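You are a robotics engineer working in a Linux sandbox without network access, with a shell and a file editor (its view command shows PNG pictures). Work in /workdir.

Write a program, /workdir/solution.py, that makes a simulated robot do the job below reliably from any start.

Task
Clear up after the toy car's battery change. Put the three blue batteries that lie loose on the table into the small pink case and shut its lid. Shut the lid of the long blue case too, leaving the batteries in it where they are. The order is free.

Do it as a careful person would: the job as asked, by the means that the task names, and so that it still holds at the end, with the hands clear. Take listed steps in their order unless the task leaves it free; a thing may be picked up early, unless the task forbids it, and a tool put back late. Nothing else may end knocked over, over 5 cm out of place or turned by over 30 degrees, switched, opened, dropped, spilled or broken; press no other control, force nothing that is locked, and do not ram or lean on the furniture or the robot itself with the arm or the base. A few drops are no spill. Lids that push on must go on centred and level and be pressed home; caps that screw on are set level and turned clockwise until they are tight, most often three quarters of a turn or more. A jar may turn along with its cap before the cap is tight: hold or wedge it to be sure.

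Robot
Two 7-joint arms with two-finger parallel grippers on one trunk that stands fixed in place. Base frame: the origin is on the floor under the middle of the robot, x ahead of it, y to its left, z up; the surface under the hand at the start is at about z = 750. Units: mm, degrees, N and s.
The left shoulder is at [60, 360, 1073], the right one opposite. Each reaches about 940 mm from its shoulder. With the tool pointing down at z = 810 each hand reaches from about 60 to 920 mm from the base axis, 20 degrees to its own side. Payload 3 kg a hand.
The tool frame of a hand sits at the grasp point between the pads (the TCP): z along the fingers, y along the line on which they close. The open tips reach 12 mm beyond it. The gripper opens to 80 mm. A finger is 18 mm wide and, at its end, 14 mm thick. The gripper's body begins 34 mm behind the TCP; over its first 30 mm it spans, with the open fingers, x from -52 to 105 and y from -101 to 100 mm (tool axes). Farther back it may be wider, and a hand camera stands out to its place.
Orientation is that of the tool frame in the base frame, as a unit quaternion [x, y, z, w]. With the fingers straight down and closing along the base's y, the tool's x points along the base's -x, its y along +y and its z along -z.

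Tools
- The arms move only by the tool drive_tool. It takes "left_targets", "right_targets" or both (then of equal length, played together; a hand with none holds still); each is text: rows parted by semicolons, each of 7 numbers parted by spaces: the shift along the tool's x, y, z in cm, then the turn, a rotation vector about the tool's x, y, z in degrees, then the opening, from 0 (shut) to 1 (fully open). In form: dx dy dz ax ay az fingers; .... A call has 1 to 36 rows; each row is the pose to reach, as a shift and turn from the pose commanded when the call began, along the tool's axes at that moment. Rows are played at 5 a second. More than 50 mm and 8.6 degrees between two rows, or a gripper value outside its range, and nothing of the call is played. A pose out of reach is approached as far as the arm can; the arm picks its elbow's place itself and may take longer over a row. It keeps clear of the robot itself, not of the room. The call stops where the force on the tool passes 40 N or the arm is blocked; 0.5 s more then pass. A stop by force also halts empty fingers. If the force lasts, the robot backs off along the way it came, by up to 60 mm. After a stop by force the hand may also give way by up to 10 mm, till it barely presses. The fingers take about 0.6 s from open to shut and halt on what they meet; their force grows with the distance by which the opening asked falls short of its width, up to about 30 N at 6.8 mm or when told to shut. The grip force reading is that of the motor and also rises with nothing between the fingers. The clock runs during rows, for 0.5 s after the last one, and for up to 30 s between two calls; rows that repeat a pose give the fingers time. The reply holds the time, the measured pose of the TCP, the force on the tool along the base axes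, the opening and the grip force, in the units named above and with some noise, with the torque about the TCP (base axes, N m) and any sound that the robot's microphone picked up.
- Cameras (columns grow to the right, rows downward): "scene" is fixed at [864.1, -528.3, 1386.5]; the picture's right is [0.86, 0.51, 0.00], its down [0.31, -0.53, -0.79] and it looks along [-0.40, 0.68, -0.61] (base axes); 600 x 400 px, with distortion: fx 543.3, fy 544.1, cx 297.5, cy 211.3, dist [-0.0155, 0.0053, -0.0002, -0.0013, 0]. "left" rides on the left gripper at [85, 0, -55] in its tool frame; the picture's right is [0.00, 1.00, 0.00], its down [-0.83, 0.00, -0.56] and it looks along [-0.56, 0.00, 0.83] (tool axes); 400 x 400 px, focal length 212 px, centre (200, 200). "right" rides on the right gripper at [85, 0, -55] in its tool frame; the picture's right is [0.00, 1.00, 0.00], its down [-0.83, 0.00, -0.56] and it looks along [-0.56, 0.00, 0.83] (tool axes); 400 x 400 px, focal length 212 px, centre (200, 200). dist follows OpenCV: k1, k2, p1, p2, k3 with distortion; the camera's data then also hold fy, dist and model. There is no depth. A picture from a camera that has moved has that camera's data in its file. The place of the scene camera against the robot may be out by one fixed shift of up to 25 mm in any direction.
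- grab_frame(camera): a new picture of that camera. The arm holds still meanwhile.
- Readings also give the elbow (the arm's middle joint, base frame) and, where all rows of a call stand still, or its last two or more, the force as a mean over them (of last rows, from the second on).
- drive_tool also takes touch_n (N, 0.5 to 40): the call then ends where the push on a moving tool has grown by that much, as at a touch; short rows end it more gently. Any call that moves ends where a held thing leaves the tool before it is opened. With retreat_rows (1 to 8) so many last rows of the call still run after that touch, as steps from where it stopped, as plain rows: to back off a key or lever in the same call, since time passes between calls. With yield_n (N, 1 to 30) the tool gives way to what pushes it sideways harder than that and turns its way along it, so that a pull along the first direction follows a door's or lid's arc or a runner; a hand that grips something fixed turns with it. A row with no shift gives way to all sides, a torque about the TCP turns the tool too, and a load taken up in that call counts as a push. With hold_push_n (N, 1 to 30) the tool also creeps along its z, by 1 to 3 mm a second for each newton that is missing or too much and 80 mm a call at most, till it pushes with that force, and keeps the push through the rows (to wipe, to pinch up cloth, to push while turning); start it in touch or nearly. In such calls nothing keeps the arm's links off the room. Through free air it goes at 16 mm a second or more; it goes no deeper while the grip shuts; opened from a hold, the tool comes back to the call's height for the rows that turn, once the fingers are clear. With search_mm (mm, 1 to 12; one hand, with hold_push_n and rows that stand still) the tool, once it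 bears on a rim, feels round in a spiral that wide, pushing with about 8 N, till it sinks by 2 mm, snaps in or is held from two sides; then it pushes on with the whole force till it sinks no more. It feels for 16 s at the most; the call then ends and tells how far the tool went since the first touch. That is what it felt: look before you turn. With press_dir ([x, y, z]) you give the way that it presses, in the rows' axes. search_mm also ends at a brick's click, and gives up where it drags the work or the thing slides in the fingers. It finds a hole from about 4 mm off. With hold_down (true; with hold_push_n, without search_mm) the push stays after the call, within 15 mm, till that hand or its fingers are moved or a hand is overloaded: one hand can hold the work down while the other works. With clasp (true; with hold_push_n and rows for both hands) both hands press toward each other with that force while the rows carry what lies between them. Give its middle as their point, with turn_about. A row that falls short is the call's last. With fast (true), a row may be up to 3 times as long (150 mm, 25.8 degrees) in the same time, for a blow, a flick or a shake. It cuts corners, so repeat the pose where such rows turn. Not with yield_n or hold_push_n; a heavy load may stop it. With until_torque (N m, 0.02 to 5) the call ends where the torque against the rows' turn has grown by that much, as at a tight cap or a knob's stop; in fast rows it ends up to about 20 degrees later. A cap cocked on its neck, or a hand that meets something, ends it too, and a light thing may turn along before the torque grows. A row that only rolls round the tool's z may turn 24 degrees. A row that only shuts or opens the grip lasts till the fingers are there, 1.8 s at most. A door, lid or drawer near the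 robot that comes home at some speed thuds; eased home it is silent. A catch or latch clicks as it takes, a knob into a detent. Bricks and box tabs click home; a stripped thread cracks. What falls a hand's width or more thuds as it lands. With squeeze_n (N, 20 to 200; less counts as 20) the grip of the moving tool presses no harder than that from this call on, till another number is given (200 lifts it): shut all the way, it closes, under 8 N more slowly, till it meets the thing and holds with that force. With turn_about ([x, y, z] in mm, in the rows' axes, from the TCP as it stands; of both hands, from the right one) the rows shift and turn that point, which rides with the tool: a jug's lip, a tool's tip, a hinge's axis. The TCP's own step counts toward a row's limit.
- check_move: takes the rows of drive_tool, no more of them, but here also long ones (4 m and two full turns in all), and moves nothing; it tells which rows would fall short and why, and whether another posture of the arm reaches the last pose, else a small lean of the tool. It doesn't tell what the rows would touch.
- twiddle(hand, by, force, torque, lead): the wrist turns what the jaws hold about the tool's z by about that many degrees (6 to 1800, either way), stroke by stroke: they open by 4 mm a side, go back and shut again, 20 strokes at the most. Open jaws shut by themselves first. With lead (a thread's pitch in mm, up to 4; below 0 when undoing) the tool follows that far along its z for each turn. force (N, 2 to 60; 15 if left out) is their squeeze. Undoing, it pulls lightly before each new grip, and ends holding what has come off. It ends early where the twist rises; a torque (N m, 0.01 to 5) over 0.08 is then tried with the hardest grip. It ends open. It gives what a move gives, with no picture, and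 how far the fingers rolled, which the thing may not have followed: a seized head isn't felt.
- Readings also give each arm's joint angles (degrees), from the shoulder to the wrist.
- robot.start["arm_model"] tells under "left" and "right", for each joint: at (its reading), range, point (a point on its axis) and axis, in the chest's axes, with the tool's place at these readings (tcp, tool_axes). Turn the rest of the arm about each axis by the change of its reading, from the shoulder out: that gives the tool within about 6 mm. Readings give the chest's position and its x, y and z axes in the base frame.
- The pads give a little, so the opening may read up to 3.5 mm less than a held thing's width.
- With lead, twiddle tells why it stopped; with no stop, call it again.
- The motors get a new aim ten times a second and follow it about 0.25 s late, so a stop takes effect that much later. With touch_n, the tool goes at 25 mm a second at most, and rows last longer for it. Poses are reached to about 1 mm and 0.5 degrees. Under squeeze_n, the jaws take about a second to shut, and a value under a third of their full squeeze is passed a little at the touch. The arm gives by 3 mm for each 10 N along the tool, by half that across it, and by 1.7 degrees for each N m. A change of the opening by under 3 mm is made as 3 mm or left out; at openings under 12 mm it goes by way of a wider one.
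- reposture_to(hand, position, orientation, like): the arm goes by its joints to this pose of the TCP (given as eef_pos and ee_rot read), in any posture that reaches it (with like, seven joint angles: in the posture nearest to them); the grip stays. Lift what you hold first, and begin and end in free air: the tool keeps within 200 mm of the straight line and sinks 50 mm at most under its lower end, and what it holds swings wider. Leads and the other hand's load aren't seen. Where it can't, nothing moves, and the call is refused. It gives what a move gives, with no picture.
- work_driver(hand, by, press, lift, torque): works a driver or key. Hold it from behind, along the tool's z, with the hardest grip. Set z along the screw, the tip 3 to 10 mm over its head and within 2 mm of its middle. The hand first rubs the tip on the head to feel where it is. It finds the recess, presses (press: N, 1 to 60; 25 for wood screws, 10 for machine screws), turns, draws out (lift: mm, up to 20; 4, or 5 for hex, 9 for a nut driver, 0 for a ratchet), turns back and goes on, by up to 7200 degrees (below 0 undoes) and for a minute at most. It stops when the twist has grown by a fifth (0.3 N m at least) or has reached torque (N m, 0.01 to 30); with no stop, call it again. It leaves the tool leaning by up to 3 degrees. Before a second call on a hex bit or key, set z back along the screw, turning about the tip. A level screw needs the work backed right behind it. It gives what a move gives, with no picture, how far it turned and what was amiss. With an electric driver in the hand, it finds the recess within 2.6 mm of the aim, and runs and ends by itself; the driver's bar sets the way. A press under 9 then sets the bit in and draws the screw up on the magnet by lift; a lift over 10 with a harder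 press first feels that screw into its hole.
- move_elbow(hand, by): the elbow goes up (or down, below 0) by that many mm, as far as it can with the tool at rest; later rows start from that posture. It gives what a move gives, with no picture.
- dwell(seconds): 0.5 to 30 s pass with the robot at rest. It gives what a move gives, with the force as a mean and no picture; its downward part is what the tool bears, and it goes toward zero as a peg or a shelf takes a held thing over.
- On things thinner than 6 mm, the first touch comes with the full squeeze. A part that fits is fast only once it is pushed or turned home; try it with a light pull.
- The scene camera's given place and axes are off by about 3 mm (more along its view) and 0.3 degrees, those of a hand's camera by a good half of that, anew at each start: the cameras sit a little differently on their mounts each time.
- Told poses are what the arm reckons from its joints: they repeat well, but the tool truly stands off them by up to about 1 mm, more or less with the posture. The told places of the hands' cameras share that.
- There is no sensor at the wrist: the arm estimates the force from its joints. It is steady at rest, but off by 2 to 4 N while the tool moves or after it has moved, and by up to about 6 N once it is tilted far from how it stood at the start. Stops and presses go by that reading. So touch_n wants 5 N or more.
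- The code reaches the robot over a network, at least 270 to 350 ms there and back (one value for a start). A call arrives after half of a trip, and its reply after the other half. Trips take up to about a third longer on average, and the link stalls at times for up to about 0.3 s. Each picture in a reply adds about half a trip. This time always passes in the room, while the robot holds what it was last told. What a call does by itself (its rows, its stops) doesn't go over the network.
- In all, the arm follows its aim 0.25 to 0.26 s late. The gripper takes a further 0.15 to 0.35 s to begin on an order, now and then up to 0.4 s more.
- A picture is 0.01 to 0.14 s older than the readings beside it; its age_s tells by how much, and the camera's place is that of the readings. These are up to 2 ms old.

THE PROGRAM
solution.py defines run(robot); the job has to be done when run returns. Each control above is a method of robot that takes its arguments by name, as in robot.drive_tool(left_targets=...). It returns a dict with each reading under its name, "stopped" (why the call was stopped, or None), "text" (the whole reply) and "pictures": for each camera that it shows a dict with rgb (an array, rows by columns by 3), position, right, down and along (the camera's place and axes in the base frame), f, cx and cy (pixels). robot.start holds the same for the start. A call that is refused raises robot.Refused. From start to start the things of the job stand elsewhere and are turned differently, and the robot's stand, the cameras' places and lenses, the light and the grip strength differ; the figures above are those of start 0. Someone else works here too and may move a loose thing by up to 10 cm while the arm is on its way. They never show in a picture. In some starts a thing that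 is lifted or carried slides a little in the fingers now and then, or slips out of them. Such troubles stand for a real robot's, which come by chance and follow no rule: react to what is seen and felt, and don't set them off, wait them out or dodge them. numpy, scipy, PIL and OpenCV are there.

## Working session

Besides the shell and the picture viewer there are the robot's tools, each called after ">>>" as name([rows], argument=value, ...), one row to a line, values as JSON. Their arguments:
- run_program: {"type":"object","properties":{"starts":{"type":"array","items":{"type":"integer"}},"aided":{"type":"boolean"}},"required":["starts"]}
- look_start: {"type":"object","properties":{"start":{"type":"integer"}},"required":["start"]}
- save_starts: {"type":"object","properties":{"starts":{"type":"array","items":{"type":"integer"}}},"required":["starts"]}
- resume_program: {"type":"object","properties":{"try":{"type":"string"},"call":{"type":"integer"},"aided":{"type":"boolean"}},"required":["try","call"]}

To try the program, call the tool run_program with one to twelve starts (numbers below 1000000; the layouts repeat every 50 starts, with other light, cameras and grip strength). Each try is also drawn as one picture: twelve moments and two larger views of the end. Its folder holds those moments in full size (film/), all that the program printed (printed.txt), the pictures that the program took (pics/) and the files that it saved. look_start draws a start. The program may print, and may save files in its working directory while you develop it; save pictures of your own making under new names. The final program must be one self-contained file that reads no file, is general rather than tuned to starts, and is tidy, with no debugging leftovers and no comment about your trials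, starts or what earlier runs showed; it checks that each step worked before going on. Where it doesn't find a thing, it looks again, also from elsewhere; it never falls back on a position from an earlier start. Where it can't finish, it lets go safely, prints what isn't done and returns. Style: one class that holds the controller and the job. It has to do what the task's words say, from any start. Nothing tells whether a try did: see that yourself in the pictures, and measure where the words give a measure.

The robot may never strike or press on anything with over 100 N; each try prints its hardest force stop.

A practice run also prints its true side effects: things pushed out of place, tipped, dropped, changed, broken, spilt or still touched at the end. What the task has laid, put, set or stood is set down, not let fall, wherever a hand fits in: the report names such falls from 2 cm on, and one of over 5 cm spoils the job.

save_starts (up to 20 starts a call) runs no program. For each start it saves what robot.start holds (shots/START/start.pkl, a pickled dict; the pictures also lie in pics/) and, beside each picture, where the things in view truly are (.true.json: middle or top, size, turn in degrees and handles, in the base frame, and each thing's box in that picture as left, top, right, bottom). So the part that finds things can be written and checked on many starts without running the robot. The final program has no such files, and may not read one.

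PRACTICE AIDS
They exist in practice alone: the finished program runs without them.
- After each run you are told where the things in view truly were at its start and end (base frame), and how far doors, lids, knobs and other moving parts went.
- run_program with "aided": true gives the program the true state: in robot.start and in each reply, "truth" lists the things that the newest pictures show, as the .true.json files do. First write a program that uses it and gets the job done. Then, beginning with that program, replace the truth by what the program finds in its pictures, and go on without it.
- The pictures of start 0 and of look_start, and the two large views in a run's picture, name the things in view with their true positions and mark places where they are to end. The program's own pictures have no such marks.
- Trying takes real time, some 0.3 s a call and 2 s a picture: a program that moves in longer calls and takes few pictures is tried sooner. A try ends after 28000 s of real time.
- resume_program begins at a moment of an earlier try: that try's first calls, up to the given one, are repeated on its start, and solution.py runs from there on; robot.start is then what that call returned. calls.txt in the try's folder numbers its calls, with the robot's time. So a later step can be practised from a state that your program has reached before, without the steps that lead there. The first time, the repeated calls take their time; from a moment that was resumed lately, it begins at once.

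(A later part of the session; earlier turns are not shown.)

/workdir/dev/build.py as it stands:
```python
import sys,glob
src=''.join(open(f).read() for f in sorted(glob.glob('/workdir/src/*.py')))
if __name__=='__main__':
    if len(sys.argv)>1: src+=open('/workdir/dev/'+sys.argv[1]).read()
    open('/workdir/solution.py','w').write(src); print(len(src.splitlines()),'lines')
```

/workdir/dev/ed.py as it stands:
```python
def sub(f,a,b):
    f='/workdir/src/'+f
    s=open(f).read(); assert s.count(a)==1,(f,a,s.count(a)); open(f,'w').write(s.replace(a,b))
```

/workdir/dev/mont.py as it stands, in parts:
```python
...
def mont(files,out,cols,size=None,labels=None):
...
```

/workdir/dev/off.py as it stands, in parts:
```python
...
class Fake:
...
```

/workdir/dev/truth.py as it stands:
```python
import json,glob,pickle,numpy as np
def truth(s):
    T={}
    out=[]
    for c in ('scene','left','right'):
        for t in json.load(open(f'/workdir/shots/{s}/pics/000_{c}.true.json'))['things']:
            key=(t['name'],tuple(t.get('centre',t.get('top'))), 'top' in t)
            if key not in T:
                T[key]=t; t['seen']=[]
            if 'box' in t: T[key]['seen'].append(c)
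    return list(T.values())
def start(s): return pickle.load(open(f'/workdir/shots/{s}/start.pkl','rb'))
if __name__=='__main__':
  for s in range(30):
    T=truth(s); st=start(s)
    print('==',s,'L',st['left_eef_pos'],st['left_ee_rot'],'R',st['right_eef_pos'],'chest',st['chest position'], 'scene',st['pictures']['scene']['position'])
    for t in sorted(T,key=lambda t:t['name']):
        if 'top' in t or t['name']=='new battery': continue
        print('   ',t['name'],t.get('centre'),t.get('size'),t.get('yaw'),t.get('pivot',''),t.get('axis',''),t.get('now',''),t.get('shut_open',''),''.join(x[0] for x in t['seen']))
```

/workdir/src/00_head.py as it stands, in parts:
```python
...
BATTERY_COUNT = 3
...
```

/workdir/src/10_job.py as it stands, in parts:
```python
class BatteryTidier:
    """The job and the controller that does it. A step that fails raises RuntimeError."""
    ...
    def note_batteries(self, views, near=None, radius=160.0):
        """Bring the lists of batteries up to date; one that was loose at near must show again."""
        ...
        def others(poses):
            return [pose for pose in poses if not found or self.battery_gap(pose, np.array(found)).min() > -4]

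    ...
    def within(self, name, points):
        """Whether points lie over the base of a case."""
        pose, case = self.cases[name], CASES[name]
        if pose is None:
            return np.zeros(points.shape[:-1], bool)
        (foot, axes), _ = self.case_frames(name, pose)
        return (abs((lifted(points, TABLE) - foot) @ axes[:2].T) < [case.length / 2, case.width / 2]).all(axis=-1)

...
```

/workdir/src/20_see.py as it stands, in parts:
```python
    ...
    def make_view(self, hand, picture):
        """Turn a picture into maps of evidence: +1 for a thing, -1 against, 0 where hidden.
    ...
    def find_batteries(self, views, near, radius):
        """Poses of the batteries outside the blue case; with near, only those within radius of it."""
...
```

```bash
cd /workdir; cat runs/015_start31/pics/089_left.json; ls dev; cat dev/mont.py; cat dev/off.py | head -60; cat dev/tail.py
```

```text
{"position": [441.7, -42.3, 960.9], "right": [0.652, 0.7583, -0.0002], "down": [0.4443, -0.3819, 0.8104], "along": [0.6144, -0.5285, -0.5859], "f": 211.9, "cx": 200.0, "cy": 200.0, "age_s": 0.016}20_see_old.py
a.txt
b.txt
base.py
build.py
calib.py
cam.py
data.py
ds.pkl
ed.py
fault.py
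held.py
jumps.py
lay.pkl
lg
m1.png
m2.png
m3.png
mont.py
off.py
ov.py
stats.py
t1.py
tail.py
tbias.py
tcrowd.py
thard.py
tpack.py
tplan.py
truth.py
tsee.py
from PIL import Image, ImageDraw
import sys
def mont(files,out,cols,size=None,labels=None):
    ims=[Image.open(f).convert('RGB') if isinstance(f,str) else Image.fromarray(f) for f in files]
    if size: ims=[i.resize(size,Image.LANCZOS) for i in ims]
    w=max(i.width for i in ims);h=max(i.height for i in ims)
    rows=(len(ims)+cols-1)//cols
    M=Image.new('RGB',(w*cols,h*rows))
    for k,i in enumerate(ims):
        if labels: ImageDraw.Draw(i).text((3,3),str(labels[k]),fill=(255,255,0))
        M.paste(i,((k%cols)*w,(k//cols)*h))
    M.save(out)
import sys,time,pickle
from build import src
exec(src)
from truth import truth,start
np.set_printoptions(precision=1,suppress=True,linewidth=200)
class Fake:
    Refused=ValueError
    def __init__(s,st): s.start=st
def tr(th):
    c=[t for t in th if t['name']=='pink case']; b=[t for t in th if t['name']=='blue case'][0]
    c=[t for t in c if 'centre' in t]
    return (np.array([*c[0]['centre'][:2],wrap(c[0]['yaw']+90),90]) if c else None),np.array([*b['centre'][:2],0,90]),np.array([[*t['centre'][:2],t['yaw']] for t in th if t['name']=='toy car battery'])
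def err(p,t):
    if p is None: return None
    e=p-t; e[2]=wrap(e[2]); return e
def ypr(T):
    y,r,p=Rotation.from_matrix(T).as_euler('ZXY',degrees=True); return np.array([y,wrap(p-180),-r]).round()
def view_of(c,r):
    class R:
        def grab_frame(s,camera): return r
    c.robot=R(); c.readings=r['state']; return c.look(r['cam'])


import pickle, time, traceback
np.set_printoptions(precision=1, suppress=True, linewidth=250)
def ypr(T):
    y,r,p=Rotation.from_matrix(T).as_euler('ZXY',degrees=True); return np.array([y,wrap(p-180),-r]).round()
class Spy:
    def __init__(s, robot, owner):
        s.r=robot; s.o=owner; s.Refused=robot.Refused; s.start=robot.start; s.n=0
    def __getattr__(s, name):
        def call(**kw):
            s.n+=1
            r=getattr(s.r,name)(**kw); o=s.o
            if name=='grab_frame':
                r['state']={k:v for k,v in o.readings.items() if k not in('pictures','truth')}
                r['cam']=kw['camera']; r['n']=s.n; r['grip']=pickle.loads(pickle.dumps(o.grip)); r['cases']=dict(o.cases); o.pics.append(r)
                o.truth=r.get('truth') or []
                o.say('#%d pic%d'%(s.n,len(o.pics)-1),kw['camera'])
            else:
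                h=kw.get('hand') or ('left' if 'left_targets' in kw else 'right')
                ex={k:v for k,v in r.items() if not k.startswith(('left_','right_','chest','truth','pictures','text','stopped','time_s')) and 'allow a turn' not in k}
                o.say('#%d'%s.n,name[:5],h[0],r['time_s'],r[h+'_eef_pos'],ypr(Rotation.from_quat(r[h+'_ee_rot']).as_matrix()),'F',r[h+'_force'],'w',r[h+'_grip_width'],'J',np.round(r[h+'_joint angles']).astype(int),(r['stopped'] or '')[:90],ex or '')
            return r
        return call
class Dev(BatteryTidier):
    def __init__(s, robot):
        s.f=open('log.txt','w'); s.pics=[]; s.truth=[]
        if 'arm_model' not in robot.start:
            robot.start=dict(robot.start,arm_model=ARM_MODEL)
        super().__init__(Spy(robot,s))
    def say(s,*a): print(*a,file=s.f,flush=True)
    def attempt(s,name,step):
        s.say('==',name)
        def wrapped():
            try: step()
            except Exception as e: s.say('!!',name,repr(e)); raise
        return super().attempt(name,wrapped)
    def travel(s,hand,point,turn,joints=None):
        s.say('  travel',hand,point,ypr(turn),joints); super().travel(hand,point,turn,joints)
    def close_in(s,make,sight):
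        def mk():
            t=time.process_time(); p=make(); s.say('  PLAN',p.hand,p.path[0],ypr(p.turn),'cost %.1f open %.0f'%(p.cost,p.opening),'drop %.1f'%getattr(p,'drop',0),getattr(p,'case',''),'cpu %.1f'%(time.process_time()-t)); return p
        return super().close_in(mk,sight)
    def calibrate(s,h,v):
        super().calibrate(h,v); s.say('   mount',h,s.mounts[h])
    def tcase(s,name):
        t=[t for t in s.truth if t['name']==name+' case' and 'centre' in t]; l=[t for t in s.truth if t['name']==name+' case lid']
        return np.array([*t[0]['centre'][:2],wrap(t[0]['yaw']+90),l[0]['now'] if l else -1]) if t else None
    def fit_note(s,tag,name,views,p):
        s.say('   ',tag,name,p,'true',s.tcase(name),'match %.2f'%s.case_match(name,views,p) if p is not None else '')
    def refit_case(s,name,views,last):
        p=super().refit_case(name,views,last); s.fit_note('refit',name,views,p)
        if p is None: s.fit_note('  raw',name,views,s.fit_case(name,views,last))
        return p
    def find_case(s,name,views,lid,near=None):
        p=super().find_case(name,views,lid,near); s.fit_note('find',name,views,p); return p
    def note_batteries(s,views,near=None,**k):
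        s.q=[]; super().note_batteries(views,near,**k)
        s.say('    loose',*s.loose,'packed',*s.packed,*s.q,'true',*[np.array([*t['centre'],t.get('yaw',0),t.get('tilt',0)]).astype(int) for t in s.truth if t['name']=='toy car battery'])
    def track_grip(s,view,point,turn):
        m=s.grip.middle; super().track_grip(view,point,turn)
        t=[t for t in s.truth if t['name']=='toy car battery' and norm(np.array(t['centre'])-point)<40]
        s.say('    grip',m,'->',s.grip.middle,'tilt %.0f'%np.degrees(np.arcsin((turn@s.grip.axis)[2])),*([] if not t else ['true',(t[0]['centre']-point)@turn,t[0].get('tilt')]))
def run(robot):
    d=Dev(robot)
    try: d.do_job()
    except Exception: d.say(traceback.format_exc()); print(traceback.format_exc()[-600:])
    pickle.dump(d.pics,open('pics.pkl','wb'))
```

```bash
cd /workdir/dev; cat > rep.py <<'EOF'
"""Replay the perception on the pictures of an unaided try."""
import sys,json,pickle,glob
from off import *
from PIL import Image
from mont import mont
def load(run,tag):
    d=json.load(open(f'../runs/{run}/pics/{tag}.json'))
    p={k:(np.array(v) if isinstance(v,list) else v) for k,v in d.items()}
    p['rgb']=np.array(Image.open(f'../runs/{run}/pics/{tag}.png').convert('RGB')); return p
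def tags(run): return sorted(f.split('/')[-1][:-4] for f in glob.glob(f'../runs/{run}/pics/*.png'))
def ctl():
    return BatteryTidier(Fake(start(0)))
if __name__=='__main__':
    run=sys.argv[1]; T=sys.argv[2:]
    ims=[np.clip(load(run,t)['rgb']*1.8,0,255).astype(np.uint8) for t in T]
    mont(ims,'m1.png',3,(500,500),T)
EOF
OMP_NUM_THREADS=1 python rep.py 015_start31 076_right 080_left 083_left 089_left 092_left 098_left
```

```text
(no output)
```

View /workdir/dev/m1.png

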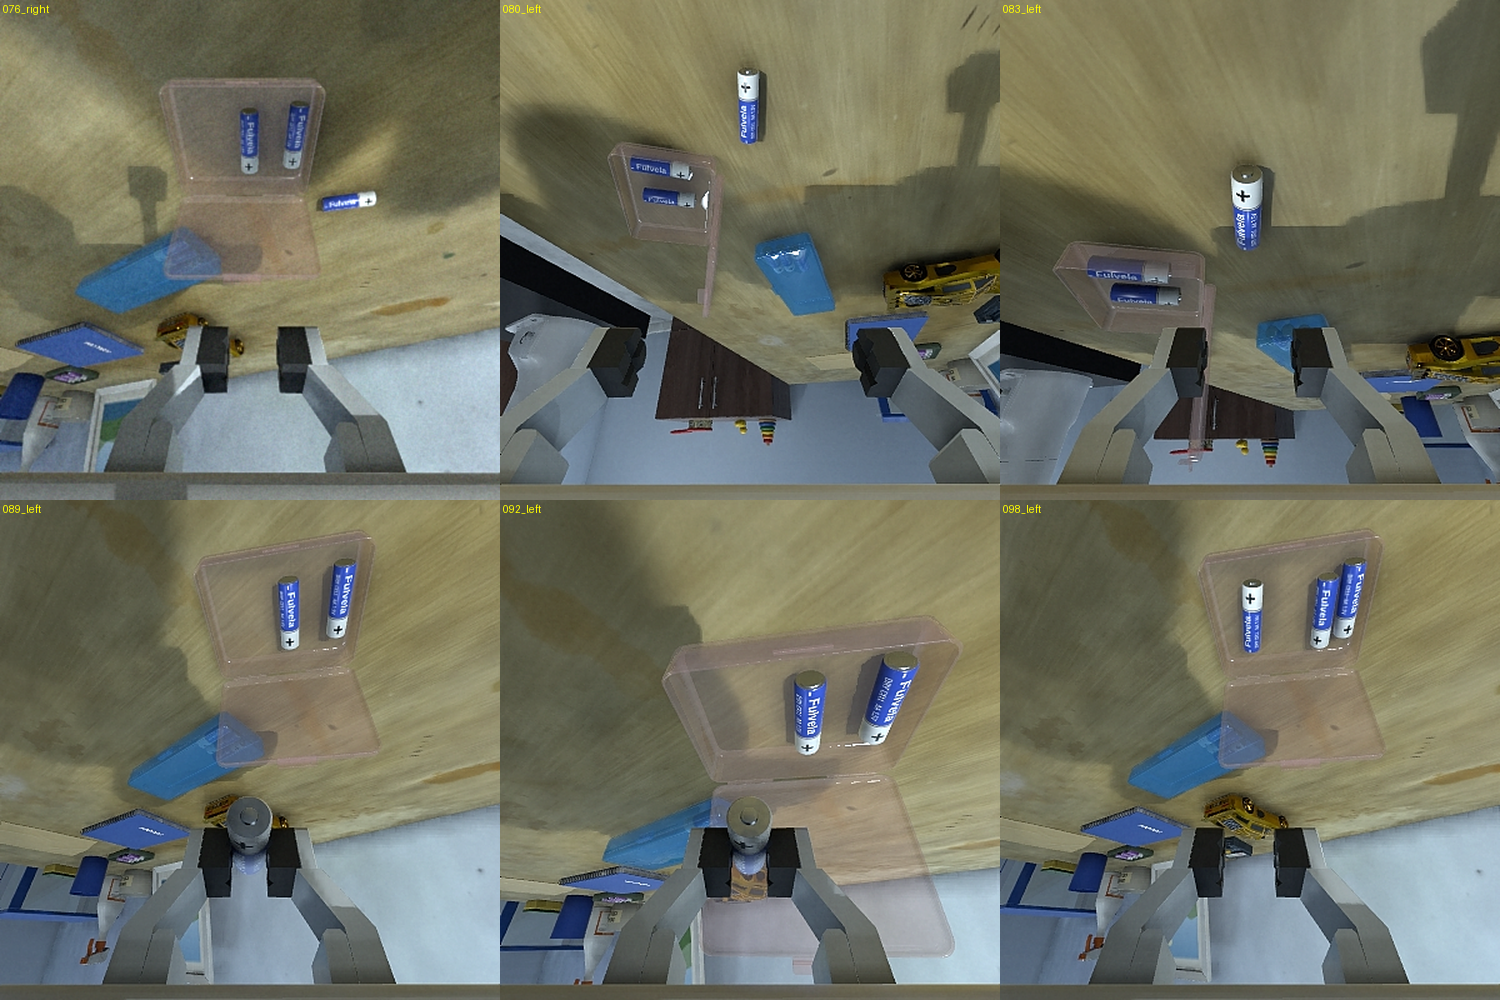

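```bash
cd /workdir/dev; cat > r31.py <<'EOF'
from rep import *
run='015_start31'
c=ctl()
for t in tags(run)[3:15]:
    c.make_view(t.split('_')[1],load(run,t))
c.cases={'pink':np.array([536,-92,-32,90.]),'blue':np.array([620,-300,0,0.])}
for t,near in [('076_right',[536,-92]),('080_left',[645,-38]),('083_left',[645,-38]),('089_left',[536,-92]),('092_left',[536,-92]),('098_left',[536,-92])]:
    v=c.make_view(t.split('_')[1],load(run,t))
    f=c.find_batteries([v],np.array(near,float),160)
    c.note_batteries([v],np.array(near,float))
    print(t,'found',*f,'| packed',*c.packed)
EOF
OMP_NUM_THREADS=1 python r31.py
```

```text
076_right found [557.4 -54.  327.5] [647.8 -39.   67.8] [541.9 -87.1 328.9] | packed [557.4 -54.  327.5] [541.9 -87.1 328.9]
080_left found [553.8 -54.1 325.2] [539.5 -86.1 328.9] [645.4 -36.8  66.8] | packed [553.8 -54.1 325.2] [539.5 -86.1 328.9]
083_left found [535.4 -89.3 319.7] [549.2 -57.  322.5] [645.  -37.7  67.1] [550.7 -74.9 319.4] | packed [535.4 -89.3 319.7] [549.2 -57.  322.5] [550.7 -74.9 319.4]
089_left found [538.8 -86.5 327.6] [554.3 -53.2 326.3] | packed [550.7 -74.9 319.4] [538.8 -86.5 327.6] [554.3 -53.2 326.3]
092_left found [540.1 -86.8 327.6] [555.3 -53.  326. ] | packed [550.7 -74.9 319.4] [540.1 -86.8 327.6] [555.3 -53.  326. ]
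098_left found [552.6 -69.1 321.2] [ 521.1 -112.5  139.7] [555.3 -51.7 326. ] | packed [540.1 -86.8 327.6] [552.6 -69.1 321.2] [ 521.1 -112.5  139.7] [555.3 -51.7 326. ]
```

```bash
cd /workdir/dev; cat ed.py; python - <<'EOF'
from ed import sub
sub('10_job','''        """Bring the lists of batteries up to date; one that was loose at near must show again."""
''','''        """Bring the lists of batteries up to date; one that was loose at near must show again.

        The pink case is not counted from views of other places, which see it through its wall.
        """
''')
sub('10_job','''        self.packed = others(self.packed) + [pose for pose in found if self.within("pink", pose)]
''','''        if near is None or self.within("pink", near):
            packed = [pose for pose in found if self.within("pink", pose)] + others(self.packed)
            self.packed = packed[:BATTERY_COUNT - bool(self.grip)]
''')
sub('10_job','''        count = min(len(self.packed), BATTERY_COUNT)
''','''        count = len(self.packed)
''')
EOF
python build.py; OMP_NUM_THREADS=1 python r31.py; cat jumps.py
```

```text
def sub(f,a,b):
    f='/workdir/src/'+f
    s=open(f).read(); assert s.count(a)==1,(f,a,s.count(a)); open(f,'w').write(s.replace(a,b))
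1179 lines
076_right found [557.4 -54.  327.5] [647.8 -39.   67.8] [541.9 -87.1 328.9] | packed [557.4 -54.  327.5] [541.9 -87.1 328.9]
080_left found [553.8 -54.1 325.2] [539.5 -86.1 328.9] [645.4 -36.8  66.8] | packed [553.8 -54.1 325.2] [539.5 -86.1 328.9]
083_left found [535.4 -89.3 319.7] [549.2 -57.  322.5] [645.  -37.7  67.1] [550.7 -74.9 319.4] | packed [535.4 -89.3 319.7] [549.2 -57.  322.5] [550.7 -74.9 319.4]
089_left found [538.8 -86.5 327.6] [554.3 -53.2 326.3] | packed [550.7 -74.9 319.4] [538.8 -86.5 327.6] [554.3 -53.2 326.3]
092_left found [540.1 -86.8 327.6] [555.3 -53.  326. ] | packed [550.7 -74.9 319.4] [540.1 -86.8 327.6] [555.3 -53.  326. ]
098_left found [552.6 -69.1 321.2] [ 521.1 -112.5  139.7] [555.3 -51.7 326. ] | packed [540.1 -86.8 327.6] [552.6 -69.1 321.2] [ 521.1 -112.5  139.7] [555.3 -51.7 326. ]
import pickle,sys,glob,numpy as np
for f in sorted(glob.glob('/workdir/runs/%s*/pics.pkl'%sys.argv[1])):
    P=pickle.load(open(f,'rb')); seen=[]; out=[]
    for k,r in enumerate(P):
        for t in r.get('truth') or []:
            if 'centre' in t and not (t['name']=='toy car battery' and t['centre'][2]>759) and 'lid' not in t['name']:
                if not any(n==t['name'] and np.linalg.norm(np.subtract(c,t['centre']))<6 for n,c in seen):
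                    seen.append((t['name'],t['centre']))
                    if sum(n==t['name'] for n,c in seen)>(3 if t['name'].endswith('battery') else 1): out.append('%d:%s%s'%(k,t['name'],[int(x) for x in t['centre'][:2]]))
    if out: print(f.split('/')[-2],*out)Traceback (most recent call last):
  File "<stdin>", line 2, in <module>
  File "/workdir/dev/ed.py", line 3, in sub
    s=open(f).read(); assert s.count(a)==1,(f,a,s.count(a)); open(f,'w').write(s.replace(a,b))
      ~~~~^^^
FileNotFoundError: [Errno 2] No such file or directory: '/workdir/src/10_job'
```

```bash
cd /workdir/dev; python - <<'EOF'
from ed import sub
sub('10_job.py','''        """Bring the lists of batteries up to date; one that was loose at near must show again."""
''','''        """Bring the lists of batteries up to date; one that was loose at near must show again.

        The pink case is not counted from views of other places, which see it through its wall.
        """
''')
sub('10_job.py','''        self.packed = others(self.packed) + [pose for pose in found if self.within("pink", pose)]
''','''        if near is None or self.within("pink", near):
            packed = [pose for pose in found if self.within("pink", pose)] + others(self.packed)
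            self.packed = packed[:BATTERY_COUNT - bool(self.grip)]
''')
sub('10_job.py','''        count = min(len(self.packed), BATTERY_COUNT)
''','''        count = len(self.packed)
''')
EOF
python build.py; OMP_NUM_THREADS=1 python r31.py; python build.py tail.py
```

```text
1184 lines
076_right found [557.4 -54.  327.5] [647.8 -39.   67.8] [541.9 -87.1 328.9] | packed [557.4 -54.  327.5] [541.9 -87.1 328.9]
080_left found [553.8 -54.1 325.2] [539.5 -86.1 328.9] [645.4 -36.8  66.8] | packed [557.4 -54.  327.5] [541.9 -87.1 328.9]
083_left found [535.4 -89.3 319.7] [549.2 -57.  322.5] [645.  -37.7  67.1] [550.7 -74.9 319.4] | packed [557.4 -54.  327.5] [541.9 -87.1 328.9]
089_left found [538.8 -86.5 327.6] [554.3 -53.2 326.3] | packed [538.8 -86.5 327.6] [554.3 -53.2 326.3]
092_left found [540.1 -86.8 327.6] [555.3 -53.  326. ] | packed [540.1 -86.8 327.6] [555.3 -53.  326. ]
098_left found [552.6 -69.1 321.2] [ 521.1 -112.5  139.7] [555.3 -51.7 326. ] | packed [552.6 -69.1 321.2] [ 521.1 -112.5  139.7] [555.3 -51.7 326. ]
1252 lines
```

>>> run_program(starts=[200,202,203,206,208,210,215,216,222,226], aided=false)

```text
start 200: the program ran to its end; ended at 259 s after 91 calls; force stops 0; side effects: none; picture: runs/016_start200/film.png
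truly, at the start (base frame, mm): toy car battery middle [763.0, 151.0, 757.0], turned 96.0 degrees; pink case top [563.0, 58.0, 754.0], turned 44.0 degrees; toy car battery middle [604.0, 200.0, 757.0], turned 41.0 degrees; toy car battery middle [733.0, 32.0, 757.0], turned -16.0 degrees; pink case lid middle [528.0, 94.0, 818.0], turned to 90.0 degrees (shut 0.0, open 95.0); blue case lid middle [613.0, -200.0, 808.0], turned to 90.0 degrees (shut 0.0, open 95.0); blue case middle [570.0, -200.0, 760.0], turned -90.0 degrees; new battery middle [583.0, -142.0, 761.0], turned 94.0 degrees; new battery middle [566.0, -136.0, 761.0], turned -91.0 degrees; new battery middle [550.0, -134.0, 761.0], turned -88.0 degrees; pink case middle [563.0, 58.0, 761.0], turned 44.0 degrees; plush bee middle [767.0, 417.0, 778.0]; notebook middle [680.0, -530.0, 756.0], turned -6.0 degrees; radio car middle [899.0, -341.0, 778.0], turned -90.0 degrees; reverse button middle [697.0, 533.0, 777.0], slid to -0.0 (shut 0.0, open 2.0)
truly, at the end (base frame, mm): toy car battery middle [548.0, 39.0, 761.0], turned -47.0 degrees; pink case top [565.0, 57.0, 754.0], turned 44.0 degrees; toy car battery middle [586.0, 79.0, 761.0], turned -43.0 degrees; toy car battery middle [596.0, 89.0, 761.0], turned 137.0 degrees; pink case lid middle [566.0, 56.0, 777.0], turned to -0.0 degrees (shut 0.0, open 95.0); blue case lid middle [569.0, -200.0, 775.0], turned to -0.0 degrees (shut 0.0, open 95.0)
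truly, parts that move: pink case lid turns from 0 (shut) to 95 (open) degrees: 90 at the start, -0 to 90 on the way, -0 at the end; blue case lid turns from 0 (shut) to 95 (open) degrees: 90 at the start, -0 to 90 on the way, -0 at the end; reverse button slides from 0 (shut) to 2 (open) mm: -0 at the start, -0 to -0 on the way, -0 at the end; forward button slides from 0 (shut) to 2 (open) mm: -0 at the start, -0 to -0 on the way, -0 at the end; front wheel pair turns from 0 (shut) to 360 (open) degrees: -0 at the start, -0 to -0 on the way, -0 at the end; rear wheel pair turns from 0 (shut) to 360 (open) degrees: -0 at the start, -0 to -0 on the way, -0 at the end
Done: batteries packed, both lids shut.

start 202: the program ran to its end; ended at 243 s after 86 calls; force stops 0; side effects: none; picture: runs/016_start202/film.png
truly, at the start (base frame, mm): toy car battery middle [591.0, 173.0, 757.0], turned 41.0 degrees; pink case top [698.0, 71.0, 754.0], turned 179.0 degrees; toy car battery middle [485.0, 237.0, 757.0], turned 86.0 degrees; toy car battery middle [454.0, 57.0, 757.0], turned 113.0 degrees; pink case lid middle [697.0, 21.0, 818.0], turned to 90.0 degrees (shut 0.0, open 95.0); blue case lid middle [613.0, -200.0, 808.0], turned to 90.0 degrees (shut 0.0, open 95.0); blue case middle [570.0, -200.0, 760.0], turned -90.0 degrees; new battery middle [583.0, -142.0, 761.0], turned 94.0 degrees; new battery middle [566.0, -136.0, 761.0], turned -91.0 degrees; new battery middle [550.0, -134.0, 761.0], turned -88.0 degrees; radio car middle [807.0, -270.0, 778.0], turned -90.0 degrees; pink case middle [698.0, 71.0, 761.0], turned 179.0 degrees; front wheel pair middle [864.0, -270.0, 764.0], turned to -0.0 degrees (shut 0.0, open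 360.0); plush bee middle [767.0, 417.0, 778.0]; notebook middle [680.0, -530.0, 756.0], turned -6.0 degrees
truly, at the end (base frame, mm): toy car battery middle [743.0, 63.0, 761.0], turned 86.0 degrees; pink case top [700.0, 70.0, 754.0], turned 179.0 degrees; toy car battery middle [679.0, 68.0, 761.0], turned 89.0 degrees; toy car battery middle [709.0, 74.0, 761.0], turned 89.0 degrees; pink case lid middle [700.0, 71.0, 777.0], turned to -0.0 degrees (shut 0.0, open 95.0); blue case lid middle [570.0, -200.0, 775.0], turned to -0.0 degrees (shut 0.0, open 95.0)
truly, parts that move: pink case lid turns from 0 (shut) to 95 (open) degrees: 90 at the start, -0 to 90 on the way, -0 at the end; blue case lid turns from 0 (shut) to 95 (open) degrees: 90 at the start, -0 to 90 on the way, -0 at the end; front wheel pair turns from 0 (shut) to 360 (open) degrees: -0 at the start, -0 to -0 on the way, -0 at the end; reverse button slides from 0 (shut) to 2 (open) mm: -0 at the start, -0 to -0 on the way, -0 at the end; forward button slides from 0 (shut) to 2 (open) mm: -0 at the start, -0 to -0 on the way, -0 at the end; rear wheel pair turns from 0 (shut) to 360 (open) degrees: -0 at the start, -0 to -0 on the way, -0 at the end
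Done: batteries packed, both lids shut.

start 203: the program ran to its end; ended at 310 s after 104 calls; force stops 0; side effects: none; picture: runs/016_start203/film.png
truly, at the start (base frame, mm): toy car battery middle [533.0, 10.0, 757.0], turned -26.0 degrees; pink case top [706.0, 100.0, 754.0], turned 11.0 degrees; toy car battery middle [672.0, 224.0, 757.0], turned 10.0 degrees; toy car battery middle [580.0, 164.0, 757.0], turned -21.0 degrees; pink case lid middle [697.0, 149.0, 818.0], turned to 90.0 degrees (shut 0.0, open 95.0); blue case lid middle [713.0, -250.0, 808.0], turned to 90.0 degrees (shut 0.0, open 95.0); new battery middle [650.0, -184.0, 761.0], turned -88.0 degrees; new battery middle [666.0, -186.0, 761.0], turned -91.0 degrees; blue case middle [670.0, -250.0, 760.0], turned -90.0 degrees; new battery middle [683.0, -192.0, 761.0], turned 94.0 degrees; rear wheel pair middle [805.0, -320.0, 764.0], turned to -0.0 degrees (shut 0.0, open 360.0); pink case middle [706.0, 100.0, 761.0], turned 11.0 degrees; plush bee middle [867.0, 367.0, 778.0]; radio car middle [860.0, -320.0, 778.0], turned -90.0 degrees; remote control middle [762.0, 490.0, 763.0], turned -86.0 degrees
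truly, at the end (base frame, mm): toy car battery middle [751.0, 107.0, 761.0], turned -79.0 degrees; pink case top [708.0, 100.0, 754.0], turned 11.0 degrees; toy car battery middle [684.0, 99.0, 761.0], turned 101.0 degrees; toy car battery middle [718.0, 112.0, 761.0], turned 86.0 degrees; pink case lid middle [708.0, 99.0, 777.0], turned to -0.0 degrees (shut 0.0, open 95.0); blue case lid middle [670.0, -250.0, 775.0], turned to -0.0 degrees (shut 0.0, open 95.0)
truly, parts that move: pink case lid turns from 0 (shut) to 95 (open) degrees: 90 at the start, -0 to 90 on the way, -0 at the end; blue case lid turns from 0 (shut) to 95 (open) degrees: 90 at the start, -0 to 90 on the way, -0 at the end; rear wheel pair turns from 0 (shut) to 360 (open) degrees: -0 at the start, -0 to -0 on the way, -0 at the end; forward button slides from 0 (shut) to 2 (open) mm: -0 at the start, -0 to -0 on the way, -0 at the end; front wheel pair turns from 0 (shut) to 360 (open) degrees: -0 at the start, -0 to -0 on the way, -0 at the end
Done: batteries packed, both lids shut.

start 206: the program ran to its end; ended at 284 s after 102 calls; force stops 0; side effects: none; picture: runs/016_start206/film.png
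truly, at the start (base frame, mm): toy car battery middle [808.0, 203.0, 757.0], turned 37.0 degrees; pink case top [738.0, 94.0, 754.0], turned -171.0 degrees; toy car battery middle [937.0, 217.0, 757.0], turned -65.0 degrees; toy car battery middle [545.0, 41.0, 757.0], turned -81.0 degrees; pink case lid middle [746.0, 45.0, 818.0], turned to 90.0 degrees (shut 0.0, open 95.0); blue case lid middle [713.0, -200.0, 808.0], turned to 90.0 degrees (shut 0.0, open 95.0); blue case middle [670.0, -200.0, 760.0], turned -90.0 degrees; new battery middle [650.0, -134.0, 761.0], turned -88.0 degrees; new battery middle [666.0, -136.0, 761.0], turned -91.0 degrees; new battery middle [683.0, -142.0, 761.0], turned 94.0 degrees; rear wheel pair middle [895.0, -270.0, 764.0], turned to -0.0 degrees (shut 0.0, open 360.0); radio car middle [950.0, -270.0, 778.0], turned -90.0 degrees; notebook middle [780.0, -530.0, 756.0], turned -6.0 degrees; pink case middle [738.0, 94.0, 761.0], turned -171.0 degrees
truly, at the end (base frame, mm): toy car battery middle [782.0, 102.0, 761.0], turned -85.0 degrees; pink case top [739.0, 94.0, 754.0], turned -171.0 degrees; toy car battery middle [714.0, 92.0, 761.0], turned 99.0 degrees; toy car battery middle [745.0, 90.0, 761.0], turned -82.0 degrees; pink case lid middle [739.0, 95.0, 777.0], turned to -0.0 degrees (shut 0.0, open 95.0); blue case lid middle [670.0, -200.0, 775.0], turned to -0.0 degrees (shut 0.0, open 95.0)
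truly, parts that move: pink case lid turns from 0 (shut) to 95 (open) degrees: 90 at the start, -0 to 90 on the way, -0 at the end; blue case lid turns from 0 (shut) to 95 (open) degrees: 90 at the start, -0 to 90 on the way, -0 at the end; rear wheel pair turns from 0 (shut) to 360 (open) degrees: -0 at the start, -0 to -0 on the way, -0 at the end; reverse button slides from 0 (shut) to 2 (open) mm: -0 at the start, -0 to -0 on the way, -0 at the end; forward button slides from 0 (shut) to 2 (open) mm: -0 at the start, -0 to -0 on the way, -0 at the end; front wheel pair turns from 0 (shut) to 360 (open) degrees: -0 at the start, -0 to -0 on the way, -0 at the end; test button slides from 0 (shut) to 3 (open) mm: -0 at the start, -0 to -0 on the way, -0 at the end; clear case lid turns from 0 (shut) to 95 (open) degrees: -0 at the start, -0 to -0 on the way, -0 at the end
Done: batteries packed, both lids shut.

start 208: the program ran to its end; ended at 289 s after 99 calls; force stops 0; side effects: none; picture: runs/016_start208/film.png
truly, at the start (base frame, mm): toy car battery middle [650.0, -68.0, 757.0], turned 1.0 degrees; pink case top [857.0, 67.0, 754.0], turned 12.0 degrees; toy car battery middle [868.0, 179.0, 757.0], turned 66.0 degrees; toy car battery middle [520.0, 186.0, 757.0], turned -38.0 degrees; pink case lid middle [847.0, 116.0, 818.0], turned to 90.0 degrees (shut 0.0, open 95.0); blue case lid middle [663.0, -300.0, 808.0], turned to 90.0 degrees (shut 0.0, open 95.0); new battery middle [600.0, -234.0, 761.0], turned -88.0 degrees; new battery middle [616.0, -236.0, 761.0], turned -91.0 degrees; new battery middle [633.0, -242.0, 761.0], turned 94.0 degrees; blue case middle [620.0, -300.0, 760.0], turned -90.0 degrees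; plush bee middle [817.0, 317.0, 778.0]; remote control middle [712.0, 440.0, 763.0], turned -86.0 degrees; rear wheel pair middle [894.0, -321.0, 764.0], turned to -0.0 degrees (shut 0.0, open 360.0); pink case middle [857.0, 67.0, 761.0], turned 12.0 degrees
truly, at the end (base frame, mm): toy car battery middle [864.0, 28.0, 761.0], turned -115.0 degrees; pink case top [829.0, 46.0, 754.0], turned -10.0 degrees; toy car battery middle [806.0, 50.0, 761.0], turned 92.0 degrees; toy car battery middle [836.0, 38.0, 761.0], turned -108.0 degrees; pink case lid middle [829.0, 44.0, 777.0], turned to -0.0 degrees (shut 0.0, open 95.0); blue case lid middle [619.0, -300.0, 775.0], turned to -0.0 degrees (shut 0.0, open 95.0)
truly, parts that move: pink case lid turns from 0 (shut) to 95 (open) degrees: 90 at the start, -0 to 94.6 on the way, -0 at the end; blue case lid turns from 0 (shut) to 95 (open) degrees: 90 at the start, -0 to 90 on the way, -0 at the end; rear wheel pair turns from 0 (shut) to 360 (open) degrees: -0 at the start, -0 to -0 on the way, -0 at the end; reverse button slides from 0 (shut) to 2 (open) mm: -0 at the start, -0 to -0 on the way, -0 at the end; forward button slides from 0 (shut) to 2 (open) mm: -0 at the start, -0 to -0 on the way, -0 at the end; front wheel pair turns from 0 (shut) to 360 (open) degrees: -0 at the start, -0 to -0 on the way, -0 at the end; test button slides from 0 (shut) to 3 (open) mm: -0 at the start, -0 to -0 on the way, -0 at the end; clear case lid turns from 0 (shut) to 95 (open) degrees: -0 at the start, -0 to -0 on the way, -0 at the end
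Done: batteries packed, both lids shut.

start 210: the program ran to its end; ended at 229 s after 86 calls; force stops 0; side effects: none; picture: runs/016_start210/film.png
truly, at the start (base frame, mm): toy car battery middle [638.0, 283.0, 757.0], turned 118.0 degrees; pink case top [688.0, 75.0, 754.0], turned -139.0 degrees; toy car battery middle [577.0, 325.0, 757.0], turned -12.0 degrees; toy car battery middle [480.0, 156.0, 757.0], turned 12.0 degrees; pink case lid middle [721.0, 37.0, 818.0], turned to 90.0 degrees (shut 0.0, open 95.0); blue case lid middle [613.0, -200.0, 808.0], turned to 90.0 degrees (shut 0.0, open 95.0); blue case middle [570.0, -200.0, 760.0], turned -90.0 degrees; new battery middle [583.0, -142.0, 761.0], turned 94.0 degrees; new battery middle [566.0, -136.0, 761.0], turned -91.0 degrees; new battery middle [550.0, -134.0, 761.0], turned -88.0 degrees; rear wheel pair middle [716.0, -270.0, 764.0], turned to -0.0 degrees (shut 0.0, open 360.0); radio car middle [771.0, -270.0, 778.0], turned -90.0 degrees; front wheel pair middle [828.0, -270.0, 764.0], turned to -0.0 degrees (shut 0.0, open 360.0); plush bee middle [767.0, 417.0, 778.0]; notebook middle [680.0, -530.0, 756.0], turned -6.0 degrees; remote control middle [662.0, 540.0, 763.0], turned -86.0 degrees
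truly, at the end (base frame, mm): toy car battery middle [669.0, 60.0, 761.0], turned 131.0 degrees; pink case top [688.0, 75.0, 754.0], turned -139.0 degrees; toy car battery middle [726.0, 102.0, 761.0], turned 131.0 degrees; toy car battery middle [709.0, 95.0, 761.0], turned 132.0 degrees; pink case lid middle [687.0, 76.0, 777.0], turned to -0.0 degrees (shut 0.0, open 95.0); blue case lid middle [569.0, -200.0, 775.0], turned to -0.0 degrees (shut 0.0, open 95.0)
truly, parts that move: pink case lid turns from 0 (shut) to 95 (open) degrees: 90 at the start, -0 to 90 on the way, -0 at the end; blue case lid turns from 0 (shut) to 95 (open) degrees: 90 at the start, -0 to 90 on the way, -0 at the end; rear wheel pair turns from 0 (shut) to 360 (open) degrees: -0 at the start, -0 to -0 on the way, -0 at the end; front wheel pair turns from 0 (shut) to 360 (open) degrees: -0 at the start, -0 to -0 on the way, -0 at the end; reverse button slides from 0 (shut) to 2 (open) mm: -0 at the start, -0 to -0 on the way, -0 at the end; forward button slides from 0 (shut) to 2 (open) mm: -0 at the start, -0 to -0 on the way, -0 at the end; test button slides from 0 (shut) to 3 (open) mm: -0 at the start, -0 to -0 on the way, -0 at the end
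Done: batteries packed, both lids shut.

start 215: the program ran to its end; ended at 251 s after 86 calls; force stops 0; side effects: none; picture: runs/016_start215/film.png
truly, at the start (base frame, mm): toy car battery middle [632.0, 129.0, 757.0], turned 161.0 degrees; pink case top [705.0, -30.0, 754.0], turned 151.0 degrees; toy car battery middle [492.0, 91.0, 757.0], turned 67.0 degrees; toy car battery middle [507.0, 187.0, 757.0], turned -23.0 degrees; pink case lid middle [681.0, -74.0, 818.0], turned to 90.0 degrees (shut 0.0, open 95.0); blue case lid middle [663.0, -250.0, 808.0], turned to 90.0 degrees (shut 0.0, open 95.0); new battery middle [600.0, -184.0, 761.0], turned -88.0 degrees; new battery middle [616.0, -186.0, 761.0], turned -91.0 degrees; new battery middle [633.0, -192.0, 761.0], turned 94.0 degrees; blue case middle [620.0, -250.0, 760.0], turned -90.0 degrees; pink case middle [705.0, -30.0, 761.0], turned 151.0 degrees; rear wheel pair middle [724.0, -320.0, 764.0], turned to -0.0 degrees (shut 0.0, open 360.0); radio car middle [779.0, -320.0, 778.0], turned -90.0 degrees; plush bee middle [817.0, 367.0, 778.0]; front wheel pair middle [836.0, -320.0, 764.0], turned to -0.0 degrees (shut 0.0, open 360.0); reverse button middle [747.0, 483.0, 777.0], slid to -0.0 (shut 0.0, open 2.0)
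truly, at the end (base frame, mm): toy car battery middle [746.0, -49.0, 761.0], turned -119.0 degrees; pink case top [706.0, -31.0, 754.0], turned 151.0 degrees; toy car battery middle [691.0, -20.0, 761.0], turned 61.0 degrees; toy car battery middle [716.0, -35.0, 761.0], turned 61.0 degrees; pink case lid middle [706.0, -29.0, 777.0], turned to -0.0 degrees (shut 0.0, open 95.0); blue case lid middle [620.0, -250.0, 775.0], turned to -0.0 degrees (shut 0.0, open 95.0)
truly, parts that move: pink case lid turns from 0 (shut) to 95 (open) degrees: 90 at the start, -0 to 90 on the way, -0 at the end; blue case lid turns from 0 (shut) to 95 (open) degrees: 90 at the start, -0 to 90 on the way, -0 at the end; rear wheel pair turns from 0 (shut) to 360 (open) degrees: -0 at the start, -0 to -0 on the way, -0 at the end; front wheel pair turns from 0 (shut) to 360 (open) degrees: -0 at the start, -0 to -0 on the way, -0 at the end; reverse button slides from 0 (shut) to 2 (open) mm: -0 at the start, -0 to -0 on the way, -0 at the end; forward button slides from 0 (shut) to 2 (open) mm: -0 at the start, -0 to -0 on the way, -0 at the end
Done: batteries packed, both lids shut.

start 216: the program ran to its end; ended at 253 s after 86 calls; force stops 0; side effects: none; picture: runs/016_start216/film.png
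truly, at the start (base frame, mm): toy car battery middle [820.0, 245.0, 757.0], turned -37.0 degrees; pink case top [541.0, 278.0, 754.0], turned 55.0 degrees; toy car battery middle [760.0, 245.0, 757.0], turned 121.0 degrees; toy car battery middle [724.0, 322.0, 757.0], turned -151.0 degrees; pink case lid middle [500.0, 306.0, 818.0], turned to 90.0 degrees (shut 0.0, open 95.0); blue case lid middle [613.0, -200.0, 808.0], turned to 90.0 degrees (shut 0.0, open 95.0); pink case middle [541.0, 278.0, 761.0], turned 55.0 degrees; new battery middle [583.0, -142.0, 761.0], turned 94.0 degrees; plush bee middle [767.0, 417.0, 778.0]; new battery middle [566.0, -136.0, 761.0], turned -91.0 degrees; new battery middle [550.0, -134.0, 761.0], turned -88.0 degrees; reverse button middle [696.0, 534.0, 777.0], slid to -0.0 (shut 0.0, open 2.0); remote control middle [662.0, 540.0, 763.0], turned -86.0 degrees; blue case middle [570.0, -200.0, 760.0], turned -90.0 degrees; forward button middle [695.0, 551.0, 777.0], slid to -0.0 (shut 0.0, open 2.0); plastic pot plant middle [664.0, 634.0, 823.0], turned -90.0 degrees
truly, at the end (base frame, mm): toy car battery middle [552.0, 300.0, 761.0], turned 159.0 degrees; pink case top [541.0, 278.0, 754.0], turned 55.0 degrees; toy car battery middle [529.0, 259.0, 761.0], turned -19.0 degrees; toy car battery middle [560.0, 314.0, 761.0], turned -21.0 degrees; pink case lid middle [542.0, 278.0, 777.0], turned to -0.0 degrees (shut 0.0, open 95.0); blue case lid middle [569.0, -200.0, 775.0], turned to -0.0 degrees (shut 0.0, open 95.0); pink case middle [541.0, 278.0, 761.0], turned 55.0 degrees
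truly, parts that move: pink case lid turns from 0 (shut) to 95 (open) degrees: 90 at the start, -0 to 90 on the way, -0 at the end; blue case lid turns from 0 (shut) to 95 (open) degrees: 90 at the start, -0 to 90 on the way, -0 at the end; reverse button slides from 0 (shut) to 2 (open) mm: -0 at the start, -0 to -0 on the way, -0 at the end; forward button slides from 0 (shut) to 2 (open) mm: -0 at the start, -0 to -0 on the way, -0 at the end; front wheel pair turns from 0 (shut) to 360 (open) degrees: -0 at the start, -0 to -0 on the way, -0 at the end; test button slides from 0 (shut) to 3 (open) mm: -0 at the start, -0 to -0 on the way, -0 at the end; clear case lid turns from 0 (shut) to 95 (open) degrees: -0 at the start, -0 to -0 on the way, -0 at the end
Done: batteries packed, both lids shut.

start 222: the program ran to its end; ended at 246 s after 86 calls; force stops 0; side effects: none; picture: runs/016_start222/film.png
truly, at the start (base frame, mm): toy car battery middle [769.0, 133.0, 757.0], turned -179.0 degrees; pink case top [455.0, 39.0, 754.0], turned -57.0 degrees; toy car battery middle [720.0, 64.0, 757.0], turned -16.0 degrees; toy car battery middle [494.0, 155.0, 757.0], turned 179.0 degrees; pink case lid middle [497.0, 66.0, 818.0], turned to 90.0 degrees (shut 0.0, open 95.0); blue case lid middle [613.0, -250.0, 808.0], turned to 90.0 degrees (shut 0.0, open 95.0); new battery middle [550.0, -184.0, 761.0], turned -88.0 degrees; new battery middle [566.0, -186.0, 761.0], turned -91.0 degrees; new battery middle [583.0, -192.0, 761.0], turned 94.0 degrees; blue case middle [570.0, -250.0, 760.0], turned -90.0 degrees; pink case middle [455.0, 39.0, 761.0], turned -57.0 degrees; plush bee middle [767.0, 367.0, 778.0]; reverse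 button middle [697.0, 483.0, 777.0], slid to -0.0 (shut 0.0, open 2.0); remote control middle [662.0, 490.0, 763.0], turned -86.0 degrees; forward button middle [696.0, 500.0, 777.0], slid to -0.0 (shut 0.0, open 2.0); rear wheel pair middle [736.0, -320.0, 764.0], turned to -0.0 degrees (shut 0.0, open 360.0)
truly, at the end (base frame, mm): toy car battery middle [466.0, 22.0, 761.0], turned -146.0 degrees; pink case top [456.0, 40.0, 754.0], turned -57.0 degrees; toy car battery middle [432.0, 75.0, 761.0], turned 32.0 degrees; toy car battery middle [450.0, 48.0, 761.0], turned 33.0 degrees; pink case lid middle [455.0, 39.0, 777.0], turned to -0.0 degrees (shut 0.0, open 95.0); blue case lid middle [571.0, -250.0, 775.0], turned to -0.0 degrees (shut 0.0, open 95.0)
truly, parts that move: pink case lid turns from 0 (shut) to 95 (open) degrees: 90 at the start, -0 to 90 on the way, -0 at the end; blue case lid turns from 0 (shut) to 95 (open) degrees: 90 at the start, -0 to 90 on the way, -0 at the end; reverse button slides from 0 (shut) to 2 (open) mm: -0 at the start, -0 to -0 on the way, -0 at the end; forward button slides from 0 (shut) to 2 (open) mm: -0 at the start, -0 to -0 on the way, -0 at the end; rear wheel pair turns from 0 (shut) to 360 (open) degrees: -0 at the start, -0 to -0 on the way, -0 at the end; front wheel pair turns from 0 (shut) to 360 (open) degrees: -0 at the start, -0 to -0 on the way, -0 at the end; test button slides from 0 (shut) to 3 (open) mm: -0 at the start, -0 to -0 on the way, -0 at the end; clear case lid turns from 0 (shut) to 95 (open) degrees: -0 at the start, -0 to -0 on the way, -0 at the end
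Done: batteries packed, both lids shut.

start 226: the program ran to its end; ended at 373 s after 123 calls; force stops 0; side effects: none; picture: runs/016_start226/film.png
truly, at the start (base frame, mm): toy car battery middle [861.0, 47.0, 757.0], turned 159.0 degrees; pink case top [745.0, -210.0, 754.0], turned 155.0 degrees; toy car battery middle [710.0, -85.0, 757.0], turned -61.0 degrees; toy car battery middle [770.0, 170.0, 757.0], turned -137.0 degrees; pink case lid middle [724.0, -255.0, 818.0], turned to 90.0 degrees (shut 0.0, open 95.0); blue case lid middle [663.0, -300.0, 808.0], turned to 90.0 degrees (shut 0.0, open 95.0); blue case middle [620.0, -300.0, 760.0], turned -90.0 degrees; new battery middle [600.0, -234.0, 761.0], turned -88.0 degrees; new battery middle [616.0, -236.0, 761.0], turned -91.0 degrees; new battery middle [633.0, -242.0, 761.0], turned 94.0 degrees; pink case middle [745.0, -210.0, 761.0], turned 155.0 degrees; plush bee middle [817.0, 317.0, 778.0]; notebook middle [730.0, -630.0, 756.0], turned -6.0 degrees
truly, at the end (base frame, mm): toy car battery middle [720.0, -197.0, 761.0], turned 65.0 degrees; pink case top [736.0, -205.0, 754.0], turned 154.0 degrees; toy car battery middle [777.0, -217.0, 761.0], turned -116.0 degrees; toy car battery middle [761.0, -212.0, 761.0], turned -115.0 degrees; pink case lid middle [737.0, -204.0, 777.0], turned to -0.0 degrees (shut 0.0, open 95.0); blue case lid middle [620.0, -300.0, 775.0], turned to -0.0 degrees (shut 0.0, open 95.0)
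truly, parts that move: pink case lid turns from 0 (shut) to 95 (open) degrees: 90 at the start, -0 to 92.7 on the way, -0 at the end; blue case lid turns from 0 (shut) to 95 (open) degrees: 90 at the start, -0 to 90 on the way, -0 at the end; rear wheel pair turns from 0 (shut) to 360 (open) degrees: -0 at the start, -0 to -0 on the way, -0 at the end; front wheel pair turns from 0 (shut) to 360 (open) degrees: -0 at the start, -0 to -0 on the way, -0 at the end; test button slides from 0 (shut) to 3 (open) mm: -0 at the start, -0 to -0 on the way, -0 at the end; clear case lid turns from 0 (shut) to 95 (open) degrees: -0 at the start, -0 to -0 on the way, -0 at the end; reverse button slides from 0 (shut) to 2 (open) mm: -0 at the start, -0 to -0 on the way, -0 at the end; forward button slides from 0 (shut) to 2 (open) mm: -0 at the start, -0 to -0 on the way, -0 at the end
Done: batteries packed, both lids shut.
```

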